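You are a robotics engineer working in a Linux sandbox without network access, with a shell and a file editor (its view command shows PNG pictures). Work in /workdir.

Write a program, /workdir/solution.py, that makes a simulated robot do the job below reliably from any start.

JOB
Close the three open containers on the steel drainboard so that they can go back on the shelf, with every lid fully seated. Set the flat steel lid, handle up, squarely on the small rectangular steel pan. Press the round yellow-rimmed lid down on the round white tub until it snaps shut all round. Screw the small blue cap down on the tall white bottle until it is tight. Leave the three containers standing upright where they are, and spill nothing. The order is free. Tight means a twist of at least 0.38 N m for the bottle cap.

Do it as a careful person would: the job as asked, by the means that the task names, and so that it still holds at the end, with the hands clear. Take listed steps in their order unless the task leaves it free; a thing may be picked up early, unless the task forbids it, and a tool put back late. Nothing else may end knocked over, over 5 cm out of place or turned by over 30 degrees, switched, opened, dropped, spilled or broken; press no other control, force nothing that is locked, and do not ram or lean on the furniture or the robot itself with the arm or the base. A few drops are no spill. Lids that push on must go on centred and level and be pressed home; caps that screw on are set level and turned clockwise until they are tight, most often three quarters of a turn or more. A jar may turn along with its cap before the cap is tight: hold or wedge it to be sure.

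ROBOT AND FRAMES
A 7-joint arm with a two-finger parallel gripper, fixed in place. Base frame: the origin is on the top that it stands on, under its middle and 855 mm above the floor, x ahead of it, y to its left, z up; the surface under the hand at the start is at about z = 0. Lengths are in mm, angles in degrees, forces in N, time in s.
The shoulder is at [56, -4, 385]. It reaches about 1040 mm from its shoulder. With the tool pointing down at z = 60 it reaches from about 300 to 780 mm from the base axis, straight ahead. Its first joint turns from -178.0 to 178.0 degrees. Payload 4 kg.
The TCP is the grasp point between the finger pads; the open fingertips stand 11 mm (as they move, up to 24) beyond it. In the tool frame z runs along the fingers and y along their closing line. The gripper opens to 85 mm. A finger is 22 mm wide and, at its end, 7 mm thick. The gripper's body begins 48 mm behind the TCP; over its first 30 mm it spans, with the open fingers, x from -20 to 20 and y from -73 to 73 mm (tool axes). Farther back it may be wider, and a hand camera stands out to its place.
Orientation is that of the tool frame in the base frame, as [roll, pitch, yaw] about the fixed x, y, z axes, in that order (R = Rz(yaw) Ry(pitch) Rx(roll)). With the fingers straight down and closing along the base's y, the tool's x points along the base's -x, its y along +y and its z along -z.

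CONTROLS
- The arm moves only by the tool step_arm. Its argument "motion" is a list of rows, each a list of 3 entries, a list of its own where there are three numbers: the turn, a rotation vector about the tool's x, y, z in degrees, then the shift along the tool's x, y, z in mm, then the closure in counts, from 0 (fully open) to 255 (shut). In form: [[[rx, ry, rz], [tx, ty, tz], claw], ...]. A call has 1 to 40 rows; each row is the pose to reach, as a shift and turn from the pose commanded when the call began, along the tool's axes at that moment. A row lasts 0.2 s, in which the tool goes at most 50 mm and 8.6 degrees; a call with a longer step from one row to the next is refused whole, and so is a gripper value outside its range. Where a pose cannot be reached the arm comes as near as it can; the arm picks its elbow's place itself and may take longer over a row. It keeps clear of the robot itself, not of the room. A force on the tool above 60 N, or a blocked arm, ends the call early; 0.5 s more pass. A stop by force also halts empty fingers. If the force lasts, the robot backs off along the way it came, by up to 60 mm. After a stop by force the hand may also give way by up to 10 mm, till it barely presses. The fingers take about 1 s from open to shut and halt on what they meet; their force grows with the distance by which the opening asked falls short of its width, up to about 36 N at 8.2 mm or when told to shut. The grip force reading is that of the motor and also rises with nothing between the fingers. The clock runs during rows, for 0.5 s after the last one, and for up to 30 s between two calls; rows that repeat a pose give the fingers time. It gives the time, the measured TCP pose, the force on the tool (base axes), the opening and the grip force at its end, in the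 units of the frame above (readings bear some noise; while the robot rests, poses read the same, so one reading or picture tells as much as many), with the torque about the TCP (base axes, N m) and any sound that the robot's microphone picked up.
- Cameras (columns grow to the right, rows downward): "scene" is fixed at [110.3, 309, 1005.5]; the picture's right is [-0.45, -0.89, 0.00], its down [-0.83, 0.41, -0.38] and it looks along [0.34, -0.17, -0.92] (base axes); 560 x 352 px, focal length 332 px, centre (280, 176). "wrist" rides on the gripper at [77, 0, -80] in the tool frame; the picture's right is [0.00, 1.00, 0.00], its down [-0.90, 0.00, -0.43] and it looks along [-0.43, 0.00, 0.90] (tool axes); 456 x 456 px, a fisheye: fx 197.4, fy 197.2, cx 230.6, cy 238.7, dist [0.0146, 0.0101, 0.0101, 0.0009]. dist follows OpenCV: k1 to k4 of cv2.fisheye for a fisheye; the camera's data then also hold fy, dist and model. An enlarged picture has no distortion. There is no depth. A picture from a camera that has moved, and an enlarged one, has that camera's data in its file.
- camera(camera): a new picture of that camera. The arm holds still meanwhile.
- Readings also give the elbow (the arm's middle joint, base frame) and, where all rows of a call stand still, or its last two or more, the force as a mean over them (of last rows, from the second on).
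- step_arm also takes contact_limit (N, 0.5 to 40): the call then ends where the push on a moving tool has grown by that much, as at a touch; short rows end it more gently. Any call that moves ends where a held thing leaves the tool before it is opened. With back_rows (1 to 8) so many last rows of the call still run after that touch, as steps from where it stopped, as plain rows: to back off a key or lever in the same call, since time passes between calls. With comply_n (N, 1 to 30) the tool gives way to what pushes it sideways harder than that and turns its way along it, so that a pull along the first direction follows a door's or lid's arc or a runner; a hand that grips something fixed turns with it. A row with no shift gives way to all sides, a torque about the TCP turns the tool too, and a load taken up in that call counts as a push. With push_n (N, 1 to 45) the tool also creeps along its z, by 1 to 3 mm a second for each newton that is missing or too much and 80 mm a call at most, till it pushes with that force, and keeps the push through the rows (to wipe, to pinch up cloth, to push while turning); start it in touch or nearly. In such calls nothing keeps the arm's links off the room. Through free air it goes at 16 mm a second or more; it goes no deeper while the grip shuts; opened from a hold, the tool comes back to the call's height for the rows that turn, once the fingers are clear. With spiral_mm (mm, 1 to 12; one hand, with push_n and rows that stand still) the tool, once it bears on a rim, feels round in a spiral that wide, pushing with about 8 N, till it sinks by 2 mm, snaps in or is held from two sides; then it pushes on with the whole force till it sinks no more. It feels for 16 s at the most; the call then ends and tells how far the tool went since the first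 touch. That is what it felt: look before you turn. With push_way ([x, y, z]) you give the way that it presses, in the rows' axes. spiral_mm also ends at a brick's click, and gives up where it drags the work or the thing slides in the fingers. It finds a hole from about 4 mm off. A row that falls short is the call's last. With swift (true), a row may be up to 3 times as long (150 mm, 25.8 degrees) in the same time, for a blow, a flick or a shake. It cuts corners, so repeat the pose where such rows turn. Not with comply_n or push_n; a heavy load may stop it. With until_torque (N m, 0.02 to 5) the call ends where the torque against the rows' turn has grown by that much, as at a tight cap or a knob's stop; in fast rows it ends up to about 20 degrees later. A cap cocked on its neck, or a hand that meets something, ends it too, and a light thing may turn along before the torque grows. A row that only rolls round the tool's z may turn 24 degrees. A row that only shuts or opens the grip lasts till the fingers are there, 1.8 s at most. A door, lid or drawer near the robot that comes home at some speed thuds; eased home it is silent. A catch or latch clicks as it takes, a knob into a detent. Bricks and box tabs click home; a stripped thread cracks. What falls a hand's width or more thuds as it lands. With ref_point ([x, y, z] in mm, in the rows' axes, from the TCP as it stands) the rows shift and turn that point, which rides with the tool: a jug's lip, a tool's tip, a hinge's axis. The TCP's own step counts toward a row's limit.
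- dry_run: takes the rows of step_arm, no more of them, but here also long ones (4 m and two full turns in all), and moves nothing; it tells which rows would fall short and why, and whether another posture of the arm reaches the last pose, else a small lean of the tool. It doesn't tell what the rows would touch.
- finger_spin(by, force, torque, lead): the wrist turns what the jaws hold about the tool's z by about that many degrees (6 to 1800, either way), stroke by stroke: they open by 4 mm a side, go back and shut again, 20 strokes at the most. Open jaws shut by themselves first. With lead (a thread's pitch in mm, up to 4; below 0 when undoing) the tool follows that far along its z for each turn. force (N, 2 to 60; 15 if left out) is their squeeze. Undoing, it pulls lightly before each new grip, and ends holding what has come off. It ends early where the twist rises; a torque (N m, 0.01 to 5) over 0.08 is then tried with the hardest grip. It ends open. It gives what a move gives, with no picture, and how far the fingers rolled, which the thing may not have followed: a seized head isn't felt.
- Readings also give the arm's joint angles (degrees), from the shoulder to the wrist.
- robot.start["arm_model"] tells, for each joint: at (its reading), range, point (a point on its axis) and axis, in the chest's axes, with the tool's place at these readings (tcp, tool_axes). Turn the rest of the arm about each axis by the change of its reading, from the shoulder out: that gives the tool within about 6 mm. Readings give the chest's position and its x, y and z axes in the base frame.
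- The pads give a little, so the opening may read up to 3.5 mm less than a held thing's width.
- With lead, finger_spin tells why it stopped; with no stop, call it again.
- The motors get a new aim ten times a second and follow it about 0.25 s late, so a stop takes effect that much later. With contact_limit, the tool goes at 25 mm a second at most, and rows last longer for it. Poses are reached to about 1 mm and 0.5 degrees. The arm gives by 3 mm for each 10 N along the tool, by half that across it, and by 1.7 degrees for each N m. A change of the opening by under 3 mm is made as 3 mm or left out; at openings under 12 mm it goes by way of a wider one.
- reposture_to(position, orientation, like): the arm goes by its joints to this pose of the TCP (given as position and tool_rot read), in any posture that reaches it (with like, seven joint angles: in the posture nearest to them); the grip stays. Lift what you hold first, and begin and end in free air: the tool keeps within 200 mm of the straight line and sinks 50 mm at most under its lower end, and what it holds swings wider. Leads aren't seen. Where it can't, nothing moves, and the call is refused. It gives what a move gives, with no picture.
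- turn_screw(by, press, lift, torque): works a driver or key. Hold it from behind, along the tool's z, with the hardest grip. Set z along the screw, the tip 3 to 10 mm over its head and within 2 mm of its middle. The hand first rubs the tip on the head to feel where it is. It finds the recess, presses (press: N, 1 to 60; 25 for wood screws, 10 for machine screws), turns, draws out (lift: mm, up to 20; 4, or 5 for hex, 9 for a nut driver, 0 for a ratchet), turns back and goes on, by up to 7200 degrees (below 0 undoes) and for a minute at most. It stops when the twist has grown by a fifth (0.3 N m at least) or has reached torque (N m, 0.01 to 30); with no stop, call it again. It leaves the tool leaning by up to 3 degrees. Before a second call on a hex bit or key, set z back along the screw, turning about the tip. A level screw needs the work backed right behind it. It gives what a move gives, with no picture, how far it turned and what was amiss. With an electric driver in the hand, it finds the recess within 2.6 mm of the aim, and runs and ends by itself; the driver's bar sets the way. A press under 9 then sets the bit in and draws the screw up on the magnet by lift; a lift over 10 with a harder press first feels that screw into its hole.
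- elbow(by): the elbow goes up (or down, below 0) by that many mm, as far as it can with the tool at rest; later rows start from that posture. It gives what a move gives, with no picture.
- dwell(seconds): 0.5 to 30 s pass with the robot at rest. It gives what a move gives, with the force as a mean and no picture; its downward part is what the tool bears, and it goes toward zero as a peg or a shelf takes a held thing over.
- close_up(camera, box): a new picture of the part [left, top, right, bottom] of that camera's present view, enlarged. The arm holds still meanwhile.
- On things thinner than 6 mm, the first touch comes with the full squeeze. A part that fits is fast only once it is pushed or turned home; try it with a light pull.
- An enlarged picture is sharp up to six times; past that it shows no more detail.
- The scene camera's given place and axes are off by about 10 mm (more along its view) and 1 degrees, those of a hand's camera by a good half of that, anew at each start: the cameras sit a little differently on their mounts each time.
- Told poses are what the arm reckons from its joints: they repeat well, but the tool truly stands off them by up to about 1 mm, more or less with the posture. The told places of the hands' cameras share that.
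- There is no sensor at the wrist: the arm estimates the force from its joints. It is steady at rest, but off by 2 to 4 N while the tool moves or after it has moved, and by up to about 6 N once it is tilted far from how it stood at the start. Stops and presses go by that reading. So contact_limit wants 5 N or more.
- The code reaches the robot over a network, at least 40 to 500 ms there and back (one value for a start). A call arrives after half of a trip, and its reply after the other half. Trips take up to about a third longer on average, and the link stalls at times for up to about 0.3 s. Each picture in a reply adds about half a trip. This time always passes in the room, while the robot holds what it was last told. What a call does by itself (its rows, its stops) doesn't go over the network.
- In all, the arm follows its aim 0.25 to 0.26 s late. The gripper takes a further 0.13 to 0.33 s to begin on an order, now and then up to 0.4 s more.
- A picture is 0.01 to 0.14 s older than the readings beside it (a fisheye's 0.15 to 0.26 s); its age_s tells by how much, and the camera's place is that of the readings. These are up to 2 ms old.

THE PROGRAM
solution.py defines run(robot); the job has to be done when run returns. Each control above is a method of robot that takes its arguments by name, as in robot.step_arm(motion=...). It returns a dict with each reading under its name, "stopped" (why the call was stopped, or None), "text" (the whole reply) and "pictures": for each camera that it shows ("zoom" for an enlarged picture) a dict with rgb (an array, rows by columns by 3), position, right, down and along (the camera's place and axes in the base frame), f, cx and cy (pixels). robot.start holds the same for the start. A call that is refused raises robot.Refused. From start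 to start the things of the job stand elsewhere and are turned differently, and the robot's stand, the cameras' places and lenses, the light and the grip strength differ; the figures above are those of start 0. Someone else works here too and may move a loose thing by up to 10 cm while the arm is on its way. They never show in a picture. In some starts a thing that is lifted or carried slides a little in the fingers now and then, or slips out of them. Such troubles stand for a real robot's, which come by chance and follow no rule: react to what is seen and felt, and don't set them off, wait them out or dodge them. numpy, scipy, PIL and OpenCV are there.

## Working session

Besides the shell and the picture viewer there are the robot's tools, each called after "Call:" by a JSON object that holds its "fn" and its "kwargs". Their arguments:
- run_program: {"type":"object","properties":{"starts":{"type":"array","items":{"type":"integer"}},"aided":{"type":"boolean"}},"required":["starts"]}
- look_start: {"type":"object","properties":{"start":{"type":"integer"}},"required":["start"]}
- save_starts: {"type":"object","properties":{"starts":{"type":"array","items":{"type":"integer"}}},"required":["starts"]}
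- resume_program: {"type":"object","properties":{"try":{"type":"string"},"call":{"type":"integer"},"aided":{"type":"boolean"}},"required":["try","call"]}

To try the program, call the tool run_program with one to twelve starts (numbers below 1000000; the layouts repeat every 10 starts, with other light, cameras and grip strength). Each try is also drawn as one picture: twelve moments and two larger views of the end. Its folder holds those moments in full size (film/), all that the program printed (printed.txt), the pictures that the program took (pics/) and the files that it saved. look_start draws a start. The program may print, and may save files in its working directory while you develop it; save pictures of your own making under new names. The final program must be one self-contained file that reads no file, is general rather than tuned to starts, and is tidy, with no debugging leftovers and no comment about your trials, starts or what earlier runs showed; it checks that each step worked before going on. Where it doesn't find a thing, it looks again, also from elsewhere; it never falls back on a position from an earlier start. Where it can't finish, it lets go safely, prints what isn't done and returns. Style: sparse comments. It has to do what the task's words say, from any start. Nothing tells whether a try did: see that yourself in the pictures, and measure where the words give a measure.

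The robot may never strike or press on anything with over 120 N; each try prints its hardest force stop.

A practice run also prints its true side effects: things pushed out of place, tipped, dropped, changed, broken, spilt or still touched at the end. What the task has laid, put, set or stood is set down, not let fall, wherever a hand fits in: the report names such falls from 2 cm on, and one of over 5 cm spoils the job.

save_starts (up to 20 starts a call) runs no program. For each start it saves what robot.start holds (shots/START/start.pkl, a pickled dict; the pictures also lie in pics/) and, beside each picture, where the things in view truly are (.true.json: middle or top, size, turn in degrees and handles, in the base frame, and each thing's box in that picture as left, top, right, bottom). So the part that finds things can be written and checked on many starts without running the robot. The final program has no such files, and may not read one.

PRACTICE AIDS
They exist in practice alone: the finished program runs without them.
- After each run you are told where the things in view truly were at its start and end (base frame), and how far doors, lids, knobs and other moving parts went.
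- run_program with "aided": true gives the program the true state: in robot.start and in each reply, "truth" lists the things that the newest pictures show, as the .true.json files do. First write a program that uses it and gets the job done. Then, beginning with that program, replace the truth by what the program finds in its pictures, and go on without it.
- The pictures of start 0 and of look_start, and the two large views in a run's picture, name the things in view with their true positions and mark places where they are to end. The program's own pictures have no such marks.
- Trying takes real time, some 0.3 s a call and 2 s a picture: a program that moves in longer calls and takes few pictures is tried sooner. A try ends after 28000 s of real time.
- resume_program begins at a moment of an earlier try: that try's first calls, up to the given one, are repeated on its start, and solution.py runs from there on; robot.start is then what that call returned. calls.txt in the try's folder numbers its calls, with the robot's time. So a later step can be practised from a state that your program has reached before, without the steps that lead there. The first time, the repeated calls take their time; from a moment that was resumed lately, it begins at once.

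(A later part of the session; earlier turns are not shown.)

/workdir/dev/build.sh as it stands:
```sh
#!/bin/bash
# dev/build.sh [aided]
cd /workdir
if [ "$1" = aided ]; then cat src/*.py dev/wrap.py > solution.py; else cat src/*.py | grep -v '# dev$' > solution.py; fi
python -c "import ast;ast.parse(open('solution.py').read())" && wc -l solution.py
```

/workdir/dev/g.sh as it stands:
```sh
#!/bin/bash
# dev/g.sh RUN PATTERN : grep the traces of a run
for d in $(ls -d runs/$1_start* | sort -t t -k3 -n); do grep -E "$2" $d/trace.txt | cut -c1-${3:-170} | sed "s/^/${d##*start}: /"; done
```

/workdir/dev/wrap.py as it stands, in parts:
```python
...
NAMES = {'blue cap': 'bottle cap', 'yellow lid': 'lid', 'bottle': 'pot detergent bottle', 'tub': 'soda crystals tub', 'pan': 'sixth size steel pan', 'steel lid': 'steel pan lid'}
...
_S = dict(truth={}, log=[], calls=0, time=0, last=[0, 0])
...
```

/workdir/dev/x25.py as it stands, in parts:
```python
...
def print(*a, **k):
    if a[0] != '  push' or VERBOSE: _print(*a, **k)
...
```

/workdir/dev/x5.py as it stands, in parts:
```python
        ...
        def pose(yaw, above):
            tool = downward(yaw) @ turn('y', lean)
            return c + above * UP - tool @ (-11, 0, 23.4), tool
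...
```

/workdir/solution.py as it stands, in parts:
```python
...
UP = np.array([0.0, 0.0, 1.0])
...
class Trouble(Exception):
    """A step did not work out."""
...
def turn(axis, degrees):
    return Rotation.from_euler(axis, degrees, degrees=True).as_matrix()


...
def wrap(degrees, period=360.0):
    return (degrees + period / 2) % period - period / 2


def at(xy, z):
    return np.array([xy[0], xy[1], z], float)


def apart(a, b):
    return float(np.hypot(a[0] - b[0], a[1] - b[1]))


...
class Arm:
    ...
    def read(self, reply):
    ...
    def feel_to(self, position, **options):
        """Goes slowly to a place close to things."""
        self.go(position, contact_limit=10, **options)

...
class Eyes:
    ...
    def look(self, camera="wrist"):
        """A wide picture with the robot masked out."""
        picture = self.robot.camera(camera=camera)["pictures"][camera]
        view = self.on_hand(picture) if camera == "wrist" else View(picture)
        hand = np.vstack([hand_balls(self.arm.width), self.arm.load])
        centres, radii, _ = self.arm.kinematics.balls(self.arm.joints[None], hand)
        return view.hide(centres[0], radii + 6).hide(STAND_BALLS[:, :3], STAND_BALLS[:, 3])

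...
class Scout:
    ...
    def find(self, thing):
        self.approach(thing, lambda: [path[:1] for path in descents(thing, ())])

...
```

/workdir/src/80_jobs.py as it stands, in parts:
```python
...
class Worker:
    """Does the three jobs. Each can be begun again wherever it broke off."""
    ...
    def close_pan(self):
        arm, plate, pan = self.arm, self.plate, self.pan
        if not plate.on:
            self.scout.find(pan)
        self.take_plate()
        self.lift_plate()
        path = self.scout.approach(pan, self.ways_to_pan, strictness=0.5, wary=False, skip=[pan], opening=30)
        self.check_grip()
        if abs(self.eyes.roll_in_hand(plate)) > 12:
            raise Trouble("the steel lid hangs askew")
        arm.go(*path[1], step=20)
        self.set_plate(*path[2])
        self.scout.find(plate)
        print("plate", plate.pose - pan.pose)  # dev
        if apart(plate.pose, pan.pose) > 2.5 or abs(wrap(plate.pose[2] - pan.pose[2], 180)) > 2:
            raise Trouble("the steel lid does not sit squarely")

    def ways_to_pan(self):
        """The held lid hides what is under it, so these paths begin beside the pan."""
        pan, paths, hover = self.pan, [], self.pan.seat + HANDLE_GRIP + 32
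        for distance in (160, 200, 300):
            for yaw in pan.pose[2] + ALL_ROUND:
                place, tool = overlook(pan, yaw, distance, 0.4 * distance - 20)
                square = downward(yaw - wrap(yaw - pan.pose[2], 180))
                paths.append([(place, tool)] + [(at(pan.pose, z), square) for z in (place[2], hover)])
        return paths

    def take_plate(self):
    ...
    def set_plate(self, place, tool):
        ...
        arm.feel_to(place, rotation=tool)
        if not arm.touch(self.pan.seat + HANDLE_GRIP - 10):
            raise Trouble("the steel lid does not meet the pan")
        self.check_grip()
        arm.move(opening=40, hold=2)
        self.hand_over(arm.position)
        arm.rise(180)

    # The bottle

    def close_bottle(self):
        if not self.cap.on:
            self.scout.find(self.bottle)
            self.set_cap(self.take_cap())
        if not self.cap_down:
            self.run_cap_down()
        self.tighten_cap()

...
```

```bash
cd /workdir && cat src/60_eyes.py && cat dev/wrap.py && ls runs | grep '^065'
```

```text
ROOM_OUTLINES = [
    lines([(-SINK_LENGTH, 0)], 0, weight=2),
    lines([(0, -SINK_WIDTH * 1j), (-SINK_WIDTH * 1j, -SINK_LENGTH - SINK_WIDTH * 1j),
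           (-SINK_LENGTH - SINK_WIDTH * 1j, -SINK_LENGTH),
           (-SINK_LENGTH - (SINK_WIDTH + SINK_DIVIDER) * 1j, -(SINK_WIDTH + SINK_DIVIDER) * 1j)], 0, weight=2),
    lines([(42 + 48j, 42 + 418j)], 125, tone=blueness),                                  # the poster
    lines([(32 + 48j, 52 + 48j), (52 + 418j, 32 + 418j)], 65, tone=blueness, weight=0.7),
    lines([(42 - 400j, 42 + 700j)], 145, signed=False),                                  # the upstands
    lines([(-SINK_LENGTH + 726j, 42 + 726j)], 210, signed=False),
]
STAND_BALLS = np.array([(x, y, 60, 85) for x in (-50, 60) for y in (-130, 0, 140)]
                       + [(60, 0, z, 60) for z in (150, 250, 330)]
                       + [(-55, 155, z, 40) for z in range(100, 900, 40)], float)


class Eyes:
    """Takes pictures and finds things in them."""

    def __init__(self, robot, arm):
        self.robot, self.arm, self.space = robot, arm, arm.space
        self.error = np.zeros(6)
        self.lens = robot.start["pictures"]["wrist"]
        self.offset = (self.lens["position"] - arm.position) @ arm.rotation
        self.axes = {key: self.lens[key] @ arm.rotation for key in ("right", "down", "along")}

    def on_hand(self, picture):
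        """The picture as seen from where the hand is now."""
        pose = {key: self.arm.rotation @ axis for key, axis in self.axes.items()}
        pose["position"] = self.arm.position + self.arm.rotation @ self.offset
        return View({**picture, **pose}).mount(self.error)

    def look(self, camera="wrist"):
        """A wide picture with the robot masked out."""
        picture = self.robot.camera(camera=camera)["pictures"][camera]
        view = self.on_hand(picture) if camera == "wrist" else View(picture)
        hand = np.vstack([hand_balls(self.arm.width), self.arm.load])
        centres, radii, _ = self.arm.kinematics.balls(self.arm.joints[None], hand)
        return view.hide(centres[0], radii + 6).hide(STAND_BALLS[:, :3], STAND_BALLS[:, 3])

    def close_up(self, point, radius):
        """An enlarged picture of the ball around this point."""
        wide = self.on_hand(self.lens)
        half = wide.focal[0] * np.arctan(radius / np.linalg.norm(point - wide.place))
        middle = np.clip(wide.project(point), half, len(wide.rgb) - half)
        reply = self.robot.close_up(camera="wrist", box=[int(v) for v in (*(middle - half), *(middle + half))])
        return self.on_hand(reply["pictures"]["zoom"])

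    def in_hand(self, thing, base, axis, play):
        """The base and axis (tool frame) of a held round thing, which may have slid and tilted by its play."""
        arm, outline = self.arm, thing.fine[0]
        rims = [(point.real, point.imag, z) for point in outline.points[::2] for z in (0, outline.z)]
        pads = np.array([0, 0, base[2] - thing.radius])
        rims = base - pads + rims @ swing(UP, axis).T
        clarity = silhouette(self.close_up(arm.position + arm.rotation @ base, 1.6 * thing.radius), outline.tone)

        def moved(shares):
            return pads + shares[:3] * play[:3], Rotation.from_rotvec(shares[3:] * play[3:], degrees=True).as_matrix()

        def cost(shares):
            pivot, tilt = moved(shares)
            return 0.02 * shares @ shares - clarity(arm.position + (pivot + rims @ tilt.T) @ arm.rotation.T)

        best = differential_evolution(cost, [(-1, 1)] * 6, popsize=20, tol=0.003, polish=False, seed=0, x0=np.zeros(6))
        if best.fun > -0.15 or np.abs(best.x[[0, 2]]).max() > 0.93:
            raise Trouble(f"the {thing.name} is out of place between the fingers")
        pivot, tilt = moved(best.x)
        return pivot + tilt @ (base - pads), tilt @ axis

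    def roll_in_hand(self, plate):
        """How far the held steel lid has rolled about the rod of its handle."""
        rod, along = self.arm.position, self.arm.rotation[:, 0]
        view, scores = self.close_up(rod, 130), {}
        place, axes = view.place, view.axes
        outlines = [replace(plate.fine[0], z=rod[2] - below) for below in range(27, 52, 4)]
        for roll in range(-42, 43, 6):
            spin = Rotation.from_rotvec(roll * along, degrees=True).as_matrix()
            view.place, view.axes = rod + spin @ (place - rod), spin @ axes
            scores[roll] = max(match([view], [outline], rod, 6, 1.5, [bearing(along)])[1] for outline in outlines)
        return max(scores, key=scores.get)

    def shows_underside(self, lid):
        """The yellow lid has a label on its top only."""
        spots = lid.summit + 20 * np.array([[heading(angle) for angle in ALL_ROUND]])
        return np.median(yellowness(self.close_up(lid.summit, 80).sample(spots)[0])) > 0.5

    def find_room(self, views):
        """The robot stands on the front part of the drainboard, facing the blue poster more or less."""
        def poster(angle):
            spots = (42 + 1j * np.linspace(70, 400, 7)) * np.exp(1j * np.radians(angle))
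            return lambda places: 0.3 * np.mean([tinted(views, places + spot, 75, blueness, 0.35) for spot in spots], 0)

        found = [match(views, ROOM_OUTLINES, turn("z", angle) @ (550, -350, 0), 360, 16, [angle], poster(angle))
                 for angle in range(-90, 91, 3)]
        self.space.room = max(found, key=lambda result: result[1])[0]
        self.refine_room(views)

    def refine_room(self, views):
        room = self.space.room
        self.space.room = match(views, ROOM_OUTLINES, room, 60, 5, room[2] + np.arange(-4, 4.1, 0.5))[0]

    def refine_edge(self, views):
        """Shifts the room so that the basin's edge lies where a near and clear view shows it."""
        space = self.space
        edges = {view: view.cast(trace(view, lines([(-420, -160)], 0), space.room, 20), 0) for view in views}
        points = edges[max(views, key=lambda view: len(edges[view]) - space.to_room(view.place)[1] / 10)]
        if len(points) < 25:
            raise Trouble("the basin's edge is not to be seen")
        space.room[:2] = space.to_base((0, np.median(space.to_room(points)[:, 1]), 0))[:2]



# ---- dev wrapper (aided): logs estimates against the truth
import pickle, traceback, time
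NAMES = {'blue cap': 'bottle cap', 'yellow lid': 'lid', 'bottle': 'pot detergent bottle', 'tub': 'soda crystals tub', 'pan': 'sixth size steel pan', 'steel lid': 'steel pan lid'}
np.set_printoptions(precision=1, suppress=True, linewidth=200)
_S = dict(truth={}, log=[], calls=0, time=0, last=[0, 0])
class _Proxy:
    def __init__(s, robot): s.robot = robot; s.start = robot.start; s.Refused = robot.Refused; s.note(robot.start)
    def note(s, r):
        _S['time'] = r.get('time', _S['time'])
        for t in r.get('truth', []) if r.get('pictures') else []:
            old = _S['truth'].get(t['name'])
            if old and t['name'] in (NAMES['bottle'], NAMES['tub'], NAMES['pan']) and apart(old['centre'], t['centre']) > 3: print('  !! moved', t['name'], old['centre'], t['centre'])
            _S['truth'][t['name']] = t
    def __getattr__(s, name):
        def call(**k):
            try: r = getattr(s.robot, name)(**k)
            except s.Refused as e: print(f"  [{_S['calls']}] refused {name}", str(e)[:150], k.get('like')); raise
            _S['calls'] += 1; s.note(r)
            heard = [l for l in r['text'].split('\n') if l.startswith('heard')]
            if heard or (r.get('stopped') and k.get('contact_limit', 9) > 6): print(f"  [{_S['calls']}] {name}", heard, str(r.get('stopped'))[:110], r.get('position'), r.get('width'))
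            return r
        return call
_match, _fit, _sight, _cu = match, fit, Scout.sight, Eyes.close_up
def match(*a, **k):
    r = _match(*a, **k); _S['last'][0] = r[1]; return r
def fit(*a, **k):
    r = _fit(*a, **k); _S['last'][1] = r[1]; _S['pose'] = r[0]; return r
def _close_up(self, point, radius):
    v = _cu(self, point, radius); _S['view'] = v; return v
Eyes.close_up = _close_up
_look = Eyes.look
def _look2(self, *a):
    v = _look(self, *a); _S['view'] = v; return v
Eyes.look = _look2
def _sight2(self, thing, reach, *a, **k):
    guess = thing.pose
    p = _sight(self, thing, reach, *a, **k); t = _S['truth'].get(NAMES[thing.name]); e = None
    if t:
        e = _S['pose'] - [*t['centre'][:2], t['yaw']]; e[2] = wrap(e[2], 180) * thing.square
    print(f"  [{_S['calls']}] t{_S['time']:.0f} sight {thing.name} r{reach} {'ok' if p is not None else 'FAIL'} sc {_S['last'][0]:.2f} sh {_S['last'][1]:.2f} err {e} z {t and t['centre'][2]} tilt {t and t.get('tilt')} cam {self.arm.position[2]:.0f}")
    v = _S['view']; _S['log'].append(dict(name=thing.name, reach=reach, foot=thing.foot, guess=guess, pic=v.picture, error=self.eyes.error, truth=dict(_S['truth']), position=self.arm.position, rotation=self.arm.rotation, call=_S['calls']))
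    return p
Scout.sight = _sight2
def _announce(cls, name):
    f = getattr(cls, name)
    def g(self, *a, **k):
        print(f"[{_S['calls']}] t{_S['time']:.0f} {name}"); return f(self, *a, **k)
    setattr(cls, name, g)
for _n in ('slide_lid_over_edge', 'pinch_lid', 'lay_lid', 'press_lid', 'take_plate', 'set_plate', 'take_cap', 'set_cap', 'run_cap_down', 'tighten_cap'): _announce(Worker, _n)
for _n in ('survey', 'calibrate', 'take_stock'): _announce(Scout, _n)
_ih = Eyes.in_hand
def _ih2(self, thing, base, axis, play):
    arm = self.arm; b = a = None
    try:
        b, a = _ih(self, thing, base, axis, play); return b, a
    finally:
        t = _S['truth'].get(NAMES[thing.name]); v = _S['view']
        _S['log'].append(dict(name=thing.name, reach='hand', base=base, axis=axis, pic=v.picture, place=v.place, axes=v.axes, error=self.error, truth=dict(_S['truth']), position=arm.position, rotation=arm.rotation, call=_S['calls'], width=arm.width))
        if b is not None:
            c = arm.position + arm.rotation @ (b + a * thing.top / 2)
            print(f"  [{_S['calls']}] in hand {thing.name}: shift {b - base} tilt {np.degrees(np.arccos((arm.rotation @ a)[2])):.0f} true {t['tilt']} err {(c - t['centre']) @ arm.rotation} w {arm.width}")
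Eyes.in_hand = _ih2
def _after(name):
    f = getattr(Worker, name)
    def g(self, *a, **k):
        r = f(self, *a, **k); self.eyes.look(); c, b = (_S['truth'][NAMES[n]] for n in ('blue cap', 'bottle'))
        _S.setdefault('r0', c['yaw'] - b['yaw'])
        print(f"  == {name}: turned {(_S['r0'] - c['yaw'] + b['yaw']) % 360:.0f} cap {c['centre']} tilt {c['tilt']} bottle {b['centre'][:2]} yaw {b['yaw']}"); return r
    setattr(Worker, name, g)
for _n in ('set_cap', 'run_cap_down', 'tighten_cap'): _after(_n)
_lay = Worker.lay_lid
def _lay2(self):
    t0 = _S['truth'][NAMES['tub']]['centre']; _lay(self); self.eyes.look(); l, t = (_S['truth'][NAMES[n]] for n in ('yellow lid', 'tub'))
    F = turn('z', bearing(self.arm.rotation[:, 2])); print('  == laid', (np.array(l['centre']) - at(t['centre'], 0)) @ F, 'tilt', l['tilt'], 'tub moved', (np.array(t['centre']) - t0) @ F)
Worker.lay_lid = _lay2
_se = Scout.search
def _se2(self, things):
    _se(self, things)
    _S['log'].append(dict(name='search', reach='search', things=[t.name for t in things], room=self.space.room.copy(), truth=dict(_S['truth']), error=self.eyes.error, views=[(v.picture, v.visible.astype(bool)) for v in self.views]))
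    print('  search', {t.name: (round(apart(t.pose, _S['truth'][NAMES[t.name]]['centre'])), t.on and t.on.name) for t in things if NAMES[t.name] in _S['truth']}, self.space.room)
Scout.search = _se2
_ro = Eyes.roll_in_hand
def _ro2(self, *a):
    r = _ro(self, *a); print('  roll', r, 'true', _S['truth'][NAMES['steel lid']]['tilt']); return r
Eyes.roll_in_hand = _ro2
_bs = Scout.bottle_strayed
def _bs2(self, path):
    r = _bs(self, path)
    if r: print('  bottle strayed?')
    return r
Scout.bottle_strayed = _bs2
_ca = Scout.calibrate
def _ca2(self, lid):
    _ca(self, lid); print('  cal', self.eyes.error)
Scout.calibrate = _ca2
_rp = Arm.reposture
def _rp2(self, joints):
    r = _rp(self, joints); off = np.abs(self.joints - joints).max()
    if off > 8: print(f"  [{_S['calls']}] posture off {off:.0f}", joints, self.joints)
    return r
Arm.reposture = _rp2
_mv = Arm.move
def _mv2(self, *a, **k):
    p = self.position; r = _mv(self, *a, **k)
    if k.get('push_n', 0) > 25: print('  press', p, self.position - p, self.force)
    return r
Arm.move = _mv2
_run = run
def run(robot):
    import sys, contextlib
    t = time.process_time()
    with open('trace.txt', 'w') as f, contextlib.redirect_stdout(f):
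        try: _run(_Proxy(robot))
        except Exception: traceback.print_exc(file=f)
        print('calls', _S['calls'], 'time', _S['time'], 'cpu', round(time.process_time() - t))
    lines = open('trace.txt').read().splitlines()
    print(' | '.join([l[9:60] for l in lines if l.startswith('Trouble')][:6] + lines[-2:]))
    pickle.dump(_S['log'], open('log.pkl', 'wb'))

065_start60
065_start61
065_start62
065_start63
065_start64
065_start65
065_start66
065_start67
065_start68
065_start69
065_start70
065_start71
```

```bash
cd /workdir && ls runs/065_start68 && cat runs/065_start68/printed.txt && cat runs/065_start67/printed.txt
```

```text
calls.txt
film
film.png
pics
printed.txt
solution.py
Trouble: the steel lid is no longer in its place
Trouble: the arm was stopped: stopped in row 6: the held thing left the tool; the commanded pose is now the measured one
Trouble: the steel lid does not sit squarely
Trouble: the arm was stopped: stopped in row 8: the held thing left the tool; the commanded pose is now the measured one
All three containers are closed.
Trouble: the steel lid does not sit squarely
All three containers are closed.
```

```bash
cd /workdir && for r in 058 059 060 061 062 063 064; do ls -d runs/${r}_start* >/dev/null 2>&1 && dev/g.sh $r '^plate |sight steel lid.*z 8[0-9]|sight pan' 130 | tail -n 60 | sed "s/^/$r /"; done | tail -n 90
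```

```text
064 41:   [304] t512 sight pan r30 ok sc 0.29 sh 0.58 err [-0.   0.2 -0.1] z 33.0 tilt 0 cam 185
064 41:   [316] t533 sight steel lid r30 ok sc 0.37 sh 0.94 err [ 2.  -0.6  0.2] z 83.0 tilt 0 cam 228
064 41: plate [ 2.1 -0.8  0.3]
064 50:   [95] t174 sight pan r30 ok sc 0.43 sh 0.86 err [-0.3 -0.7  0. ] z 33.0 tilt 0 cam 245
064 50:   [283] t484 sight pan r30 ok sc 0.42 sh 0.86 err [-0.7 -0.1 -0.1] z 33.0 tilt 0 cam 245
064 50:   [308] t527 sight pan r30 ok sc 0.26 sh 0.53 err [-0.3 -0.8 -0.4] z 33.0 tilt 0 cam 186
064 50:   [320] t550 sight steel lid r30 ok sc 0.32 sh 0.72 err [-0.4 -1.  -0.2] z 83.0 tilt 0 cam 228
064 50: plate [-0.  -2.2  0.2]
064 53:   [109] t201 sight pan r30 ok sc 0.44 sh 0.96 err [ 0.4 -1.5 -0.5] z 33.0 tilt 0 cam 245
064 53:   [281] t487 sight pan r30 ok sc 0.44 sh 0.93 err [ 0.4 -1.7 -0.4] z 33.0 tilt 0 cam 245
064 53:   [303] t518 sight pan r30 ok sc 0.31 sh 0.58 err [ 0.1 -1.6 -0.4] z 33.0 tilt 0 cam 185
064 53:   [314] t541 sight steel lid r30 ok sc 0.35 sh 0.85 err [ 1.  -1.9 -0.2] z 83.0 tilt 0 cam 228
064 53: plate [-0.1 -0.3  0.2]
064 55:   [114] t209 sight pan r30 ok sc 0.45 sh 0.89 err [-0.2 -0.1 -0.5] z 33.0 tilt 0 cam 245
064 55:   [300] t545 sight pan r30 ok sc 0.46 sh 0.84 err [-0.1  0.2 -0.5] z 33.0 tilt 0 cam 244
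064 55:   [328] t590 sight pan r30 ok sc 0.23 sh 0.44 err [ 0.2  0.7 -0.4] z 33.0 tilt 0 cam 185
064 55:   [338] t612 sight steel lid r30 ok sc 0.43 sh 0.81 err [-0.1  0.3 -0.4] z 83.0 tilt 0 cam 229
064 55: plate [-0.3  0.6 -0. ]
064 56:   [96] t191 sight pan r30 ok sc 0.46 sh 0.93 err [-0.2 -0.2  0.3] z 33.0 tilt 0 cam 245
064 56:   [307] t593 sight pan r30 ok sc 0.47 sh 0.91 err [-0.4 -0.3  0.2] z 33.0 tilt 0 cam 245
064 56:   [339] t647 sight pan r30 ok sc 0.47 sh 0.92 err [-0.5 -0.2  0.2] z 33.0 tilt 0 cam 245
064 56:   [358] t677 sight pan r30 ok sc 0.47 sh 0.91 err [-0.5 -0.3  0.2] z 33.0 tilt 0 cam 245
064 56:   [386] t729 sight pan r30 ok sc 0.31 sh 0.55 err [-0.5 -0.5  0.4] z 33.0 tilt 0 cam 185
064 56:   [395] t751 sight steel lid r30 ok sc 0.37 sh 0.77 err [ 0.  -0.2  0.4] z 83.0 tilt 0 cam 229
064 56: plate [0.5 0.2 0. ]
064 57:   [101] t199 sight pan r30 ok sc 0.42 sh 0.91 err [-0.5  0.2  0.3] z 33.0 tilt 0 cam 245
064 57:   [304] t573 sight pan r30 ok sc 0.39 sh 0.91 err [-0.5  0.3  0.1] z 33.0 tilt 0 cam 245
064 57:   [331] t619 sight pan r30 ok sc 0.40 sh 0.91 err [-0.3  0.4 -0.3] z 33.0 tilt 0 cam 245
064 57:   [354] t656 sight pan r30 ok sc 0.42 sh 0.93 err [-0.1  0.1  0.4] z 33.0 tilt 0 cam 245
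064 57:   [381] t700 sight pan r30 ok sc 0.29 sh 0.54 err [ 0.6 -0.6 -0. ] z 33.0 tilt 0 cam 185
064 57:   [393] t724 sight steel lid r30 ok sc 0.33 sh 0.93 err [-0.4 -0.4 -0. ] z 83.0 tilt 0 cam 229
064 57: plate [-0.   0.3 -0. ]
064 58:   [104] t189 sight pan r30 ok sc 0.42 sh 0.74 err [-2.2 -1.2 -0.1] z 33.0 tilt 0 cam 245
064 58:   [282] t498 sight pan r30 ok sc 0.42 sh 0.72 err [-2.2  0.5 -0.1] z 33.0 tilt 0 cam 245
064 58:   [300] t528 sight pan r30 ok sc 0.29 sh 0.54 err [-3.2  0.7  0.5] z 33.0 tilt 0 cam 185
064 58:   [313] t553 sight steel lid r30 ok sc 0.30 sh 0.62 err [-1.8  0.4 -0.3] z 83.0 tilt 0 cam 229
064 58: plate [ 0.5 -0.3  0.2]
064 59:   [194] t390 sight pan r30 ok sc 0.42 sh 0.84 err [-1.   1.1 -1. ] z 33.0 tilt 0 cam 245
064 59:   [381] t731 sight pan r30 ok sc 0.44 sh 0.90 err [-1.3  0.1 -0.8] z 33.0 tilt 0 cam 246
064 59:   [402] t767 sight pan r30 ok sc 0.27 sh 0.54 err [-1.5  0.2 -0.7] z 33.0 tilt 0 cam 185
064 59:   [414] t790 sight steel lid r30 ok sc 0.39 sh 0.81 err [-1.6 -0.7 -0.8] z 83.0 tilt 0 cam 228
064 59: plate [ 0.9  0.1 -0.1]
064 1019:   [98] t169 sight pan r30 ok sc 0.45 sh 0.88 err [-0.6  0.3 -0.6] z 33.0 tilt 0 cam 245
064 1019:   [274] t461 sight pan r30 ok sc 0.45 sh 0.88 err [-1.   0.7 -0.6] z 33.0 tilt 0 cam 245
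064 1019:   [308] t510 sight pan r30 ok sc 0.46 sh 0.94 err [-0.6  0.7 -0.6] z 33.0 tilt 0 cam 245
064 1019:   [323] t531 sight pan r30 ok sc 0.45 sh 0.93 err [-0.4  0.4 -0.6] z 33.0 tilt 0 cam 245
064 1019:   [347] t567 sight pan r30 ok sc 0.24 sh 0.52 err [-1.4  1.6 -0.6] z 33.0 tilt 0 cam 185
064 1019:   [356] t586 sight steel lid r30 ok sc 0.40 sh 0.83 err [ 0.2  0.1 -0.4] z 83.0 tilt 0 cam 228
064 1019: plate [ 0.6 -0.5  0.2]
064 1022:   [92] t162 sight pan r30 ok sc 0.47 sh 0.91 err [-0.  -0.5 -0.4] z 33.0 tilt 0 cam 245
064 1022:   [273] t458 sight pan r30 ok sc 0.46 sh 0.93 err [ 0.1 -0.3 -0.5] z 33.0 tilt 0 cam 245
064 1022:   [305] t512 sight pan r30 ok sc 0.32 sh 0.59 err [-0.4 -0.7 -0.5] z 33.0 tilt 0 cam 185
064 1022:   [318] t534 sight steel lid r30 ok sc 0.35 sh 0.77 err [ 0.6 -0.2  0.3] z 83.0 tilt 0 cam 229
064 1022: plate [ 1.1 -1.6 -0.2]
064 1022:   [384] t638 sight steel lid r30 ok sc 0.35 sh 0.76 err [ 0.3 -0.   0.2] z 83.0 tilt 0 cam 229
064 1061:   [101] t173 sight pan r30 ok sc 0.46 sh 0.91 err [ 0.7 -0.1  0.1] z 33.0 tilt 0 cam 245
064 1061:   [258] t434 sight pan r30 ok sc 0.45 sh 0.89 err [ 0.3 -0.5  0.2] z 33.0 tilt 0 cam 245
064 1061:   [289] t484 sight pan r30 ok sc 0.31 sh 0.62 err [-0.7 -0.4  0.4] z 33.0 tilt 0 cam 185
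064 1061:   [301] t507 sight steel lid r30 ok sc 0.36 sh 0.87 err [0.7 0.5 0.3] z 83.0 tilt 0 cam 229
064 1061: plate [-0.7 -0.1 -0.1]grep: runs/058_start1061/trace.txt: No such file or directory
grep: runs/059_start41/trace.txt: No such file or directory
grep: runs/060_start1061/trace.txt: No such file or directory
grep: runs/061_start1022/trace.txt: No such file or directory
grep: runs/062_start1022/trace.txt: No such file or directory
grep: runs/063_start1022/trace.txt: No such file or directory
```

```bash
cd /workdir && python - <<'E'
p='src/80_jobs.py'
s=open(p).read()
old=s[s.index("        self.set_plate(*path[2])\n"):s.index("    def ways_to_pan")]
new='''        self.set_plate(*path[2])
        for tolerance in (2.5, 3.0, 3.5, 4.0):
            self.scout.find(plate)
            print("plate", plate.pose - pan.pose)  # dev
            if apart(plate.pose, pan.pose) < tolerance and abs(wrap(plate.pose[2] - pan.pose[2], 180)) < 2:
                return
            if apart(plate.pose, pan.pose) > 15:      # the pan may have gone with it
                break
            self.nudge_plate()
        raise Trouble("the steel lid does not sit squarely")

'''
s=s.replace(old,new)
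old="    # The bottle\n"
new='''    def nudge_plate(self):
        """Lifts the lid just off the rim to set it right."""
        arm, pan = self.arm, self.pan
        self.take_plate()
        tool = turn("z", wrap(pan.pose[2] - self.plate.pose[2], 180)) @ arm.rotation
        arm.feel_to(arm.position + 12 * UP)
        self.set_plate(at(pan.pose, arm.position[2]), tool)

    # The bottle
'''
s=s.replace(old,new)
open(p,'w').write(s)
E
cat > dev/x30.py <<'E'

Worker.close_tub = Worker.close_bottle = lambda self: None
_sp = Worker.set_plate
_n = [0]
def _sp2(self, place, tool):
    _n[0] += 1
    if _n[0] == 1:
        r = np.random.default_rng(int(abs(place[0]) * 100))
        place = place + at(r.uniform(-7, 7, 2), 0); tool = turn('z', r.uniform(-6, 6)) @ tool
    _sp(self, place, tool); self.eyes.look()
    l, p = (_S['truth'][NAMES[n]] for n in ('steel lid', 'pan'))
    print('  == set', np.array(l['centre']) - at(p['centre'], 0), wrap(l['yaw'] - p['yaw'], 180), 'pan', p['centre'])
Worker.set_plate = _sp2
E
cat src/*.py dev/wrap.py dev/x30.py > solution.py; python -c "import ast;ast.parse(open('solution.py').read())"
```

```text
(no output)
```

Call:
{"fn": "run_program", "kwargs": {"starts": [60,62,63,65,67,68], "aided": true}}

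```text
start 60: the program ran to its end; ended at 396 s after 194 calls; force stops 0; side effects: none; picture: runs/066_start60/film.png
truly, at the start (base frame, mm): steel pan lid middle [305.0, 373.0, 18.0], turned -171.0 degrees; sixth size steel pan middle [574.0, 312.0, 33.0], turned -85.0 degrees; soda crystals tub middle [386.0, 177.0, 54.0], turned 112.0 degrees; pot detergent bottle middle [591.0, 80.0, 119.0], turned -173.0 degrees; lid middle [400.0, 19.0, 5.0], turned -90.0 degrees; left mixer hot tap middle [635.0, -280.0, 158.0], turned to 0.0 degrees (shut 0.0, open 120.0); left swing spout middle [573.0, -332.0, 201.0], turned to -38.0 degrees (shut -70.0, open 70.0); bottle cap middle [280.0, 230.0, 9.0], turned -90.0 degrees
truly, at the end (base frame, mm): steel pan lid middle [574.0, 312.0, 83.0], turned -86.0 degrees; sixth size steel pan middle [574.0, 312.0, 33.0], turned -85.0 degrees; soda crystals tub middle [386.0, 177.0, 54.0], turned 112.0 degrees; pot detergent bottle middle [591.0, 80.0, 119.0], turned -173.0 degrees; bottle cap middle [280.0, 230.0, 9.0], turned -90.0 degrees
truly, parts that move: left mixer hot tap turns from 0 (shut) to 120 (open) degrees: 0 at the start, 0 to 0 on the way, 0 at the end; left swing spout turns from -70 (shut) to 70 (open) degrees: -38 at the start, -38 to -38 on the way, -38 at the end
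All three containers are closed. | calls 194 time 396.3 cpu 55

start 62: the program ran to its end; ended at 405 s after 200 calls; force stops 0; side effects: none; picture: runs/066_start62/film.png
truly, at the start (base frame, mm): steel pan lid middle [244.0, 455.0, 18.0], turned -101.0 degrees; sixth size steel pan middle [564.0, 412.0, 33.0], turned 114.0 degrees; soda crystals tub middle [445.0, 181.0, 54.0], turned 57.0 degrees; pot detergent bottle middle [581.0, 68.0, 119.0], turned -91.0 degrees; bottle cap middle [280.0, 230.0, 9.0], turned -90.0 degrees; lid middle [400.0, 29.0, 5.0], turned -90.0 degrees
truly, at the end (base frame, mm): steel pan lid middle [563.0, 412.0, 83.0], turned -66.0 degrees; sixth size steel pan middle [564.0, 412.0, 33.0], turned 114.0 degrees; soda crystals tub middle [445.0, 181.0, 54.0], turned 57.0 degrees; pot detergent bottle middle [581.0, 68.0, 119.0], turned -91.0 degrees
truly, parts that move: left swing spout turns from -70 (shut) to 70 (open) degrees: -38 at the start, -38 to -38 on the way, -38 at the end; left mixer hot tap turns from 0 (shut) to 120 (open) degrees: 0 at the start, 0 to 0 on the way, 0 at the end
All three containers are closed. | calls 200 time 404.7 cpu 54

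start 63: the program ran to its end; ended at 384 s after 198 calls; force stops 0; side effects: none; picture: runs/066_start63/film.png
truly, at the start (base frame, mm): steel pan lid middle [197.0, 435.0, 18.0], turned -126.0 degrees; sixth size steel pan middle [535.0, 425.0, 33.0], turned 176.0 degrees; soda crystals tub middle [428.0, 129.0, 54.0], turned 135.0 degrees; pot detergent bottle middle [558.0, -62.0, 119.0], turned -177.0 degrees; bottle cap middle [280.0, 230.0, 9.0], turned -90.0 degrees
truly, at the end (base frame, mm): steel pan lid middle [535.0, 425.0, 83.0], turned 175.0 degrees; sixth size steel pan middle [535.0, 425.0, 33.0], turned 176.0 degrees; soda crystals tub middle [428.0, 129.0, 54.0], turned 135.0 degrees; pot detergent bottle middle [558.0, -62.0, 119.0], turned -177.0 degrees; bottle cap middle [280.0, 230.0, 9.0], turned -90.0 degrees
truly, parts that move: left swing spout turns from -70 (shut) to 70 (open) degrees: -38 at the start, -38 to -38 on the way, -38 at the end; left mixer hot tap turns from 0 (shut) to 120 (open) degrees: 0 at the start, 0 to 0 on the way, 0 at the end
All three containers are closed. | calls 198 time 383.4 cpu 53

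start 65: the program ran to its end; ended at 315 s after 162 calls; force stops 0; side effects: none; picture: runs/066_start65/film.png
truly, at the start (base frame, mm): steel pan lid middle [205.0, 372.0, 18.0], turned 6.0 degrees; sixth size steel pan middle [433.0, 446.0, 33.0], turned 170.0 degrees; soda crystals tub middle [551.0, 271.0, 54.0], turned -6.0 degrees; pot detergent bottle middle [569.0, 41.0, 119.0], turned 168.0 degrees; lid middle [400.0, 22.0, 5.0], turned -90.0 degrees
truly, at the end (base frame, mm): steel pan lid middle [434.0, 447.0, 83.0], turned 171.0 degrees; sixth size steel pan middle [433.0, 446.0, 33.0], turned 170.0 degrees; soda crystals tub middle [551.0, 271.0, 54.0], turned -6.0 degrees; pot detergent bottle middle [569.0, 41.0, 119.0], turned 168.0 degrees; bottle cap middle [280.0, 230.0, 9.0], turned -90.0 degrees
truly, parts that move: left swing spout turns from -70 (shut) to 70 (open) degrees: -38 at the start, -38 to -38 on the way, -38 at the end; left mixer hot tap turns from 0 (shut) to 120 (open) degrees: 0 at the start, 0 to 0 on the way, 0 at the end
All three containers are closed. | calls 162 time 315.2 cpu 50

start 67: the program ran to its end; ended at 406 s after 196 calls; force stops 0; side effects: none; picture: runs/066_start67/film.png
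truly, at the start (base frame, mm): steel pan lid middle [197.0, 383.0, 18.0], turned 98.0 degrees; sixth size steel pan middle [499.0, 377.0, 33.0], turned -83.0 degrees; soda crystals tub middle [519.0, 202.0, 54.0], turned 87.0 degrees; pot detergent bottle middle [543.0, 38.0, 119.0], turned 51.0 degrees; bottle cap middle [230.0, 230.0, 9.0], turned -90.0 degrees; lid middle [393.0, -20.0, 5.0], turned -90.0 degrees
truly, at the end (base frame, mm): steel pan lid middle [499.0, 376.0, 83.0], turned 96.0 degrees; sixth size steel pan middle [499.0, 377.0, 33.0], turned -83.0 degrees; soda crystals tub middle [519.0, 202.0, 54.0], turned 87.0 degrees; pot detergent bottle middle [543.0, 38.0, 119.0], turned 51.0 degrees
truly, parts that move: left swing spout turns from -70 (shut) to 70 (open) degrees: -38 at the start, -38 to -38 on the way, -38 at the end; left mixer hot tap turns from 0 (shut) to 120 (open) degrees: 0 at the start, 0 to 0 on the way, 0 at the end
All three containers are closed. | calls 196 time 405.5 cpu 52

start 68: the program ran to its end; ended at 333 s after 195 calls; force stops 0; side effects: none; picture: runs/066_start68/film.png
truly, at the start (base frame, mm): steel pan lid middle [391.0, 233.0, 18.0], turned 10.0 degrees; sixth size steel pan middle [633.0, -90.0, 33.0], turned 130.0 degrees; soda crystals tub middle [457.0, -180.0, 54.0], turned -111.0 degrees; pot detergent bottle middle [374.0, -366.0, 119.0], turned 30.0 degrees
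truly, at the end (base frame, mm): steel pan lid middle [633.0, -90.0, 83.0], turned 130.0 degrees; sixth size steel pan middle [633.0, -90.0, 33.0], turned 130.0 degrees; soda crystals tub middle [457.0, -180.0, 54.0], turned -111.0 degrees; pot detergent bottle middle [374.0, -366.0, 119.0], turned 30.0 degrees; bottle cap middle [325.0, 0.0, 9.0], turned -135.0 degrees
truly, parts that move: left swing spout turns from -70 (shut) to 70 (open) degrees: -38 at the start, -38 to -38 on the way, -38 at the end; left mixer hot tap turns from 0 (shut) to 120 (open) degrees: 0 at the start, 0 to 0 on the way, 0 at the end
All three containers are closed. | calls 195 time 332.9 cpu 56
```

```bash
cd /workdir && dev/g.sh 066 '== set|^plate|Trouble|step_arm' 150
```

```text
60:   == set [-2. -1. 83.] -3.0 pan [574.0, 312.0, 33.0]
60: plate [-1.7 -0.7 -2.4]
60:   == set [ 0.  0. 83.] -1.0 pan [574.0, 312.0, 33.0]
60: plate [0.9 0.2 0. ]
62:   == set [-5. -5. 83.] -3.0 pan [564.0, 412.0, 33.0]
62: plate [-3.8 -3.8 -2.9]
62:   == set [-1.  0. 83.] 0.0 pan [564.0, 412.0, 33.0]
62: plate [0.  0.6 0.5]
63:   == set [ 2.  1. 83.] 3.0 pan [535.0, 425.0, 33.0]
63: plate [1.  0.3 3.8]
63:   == set [ 0.  0. 83.] -1.0 pan [535.0, 425.0, 33.0]
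63: plate [-0.  -0.4 -0.2]
65:   == set [ 1.  1. 83.] 1.0 pan [433.0, 446.0, 33.0]
65: plate [0.3 0.2 0.9]
67:   == set [ 3.  3. 83.] 4.0 pan [499.0, 377.0, 33.0]
67: plate [3.3 3.9 4. ]
67:   == set [ 0. -1. 83.] -1.0 pan [499.0, 377.0, 33.0]
67: plate [-0.  -0.  -0.5]
68:   == set [ 1. -5. 83.] 0.0 pan [633.0, -90.0, 33.0]
68: plate [ 0.5 -4.7 -0.4]
68:   == set [ 0.  0. 83.] 0.0 pan [633.0, -90.0, 33.0]
68: plate [-0.2 -0.1 -0.2]
```

```bash
cd /workdir && dev/build.sh && cp solution.py dev/final_v2.py && awk 'length>120' solution.py | wc -l
```

```text
1499 solution.py
0
```

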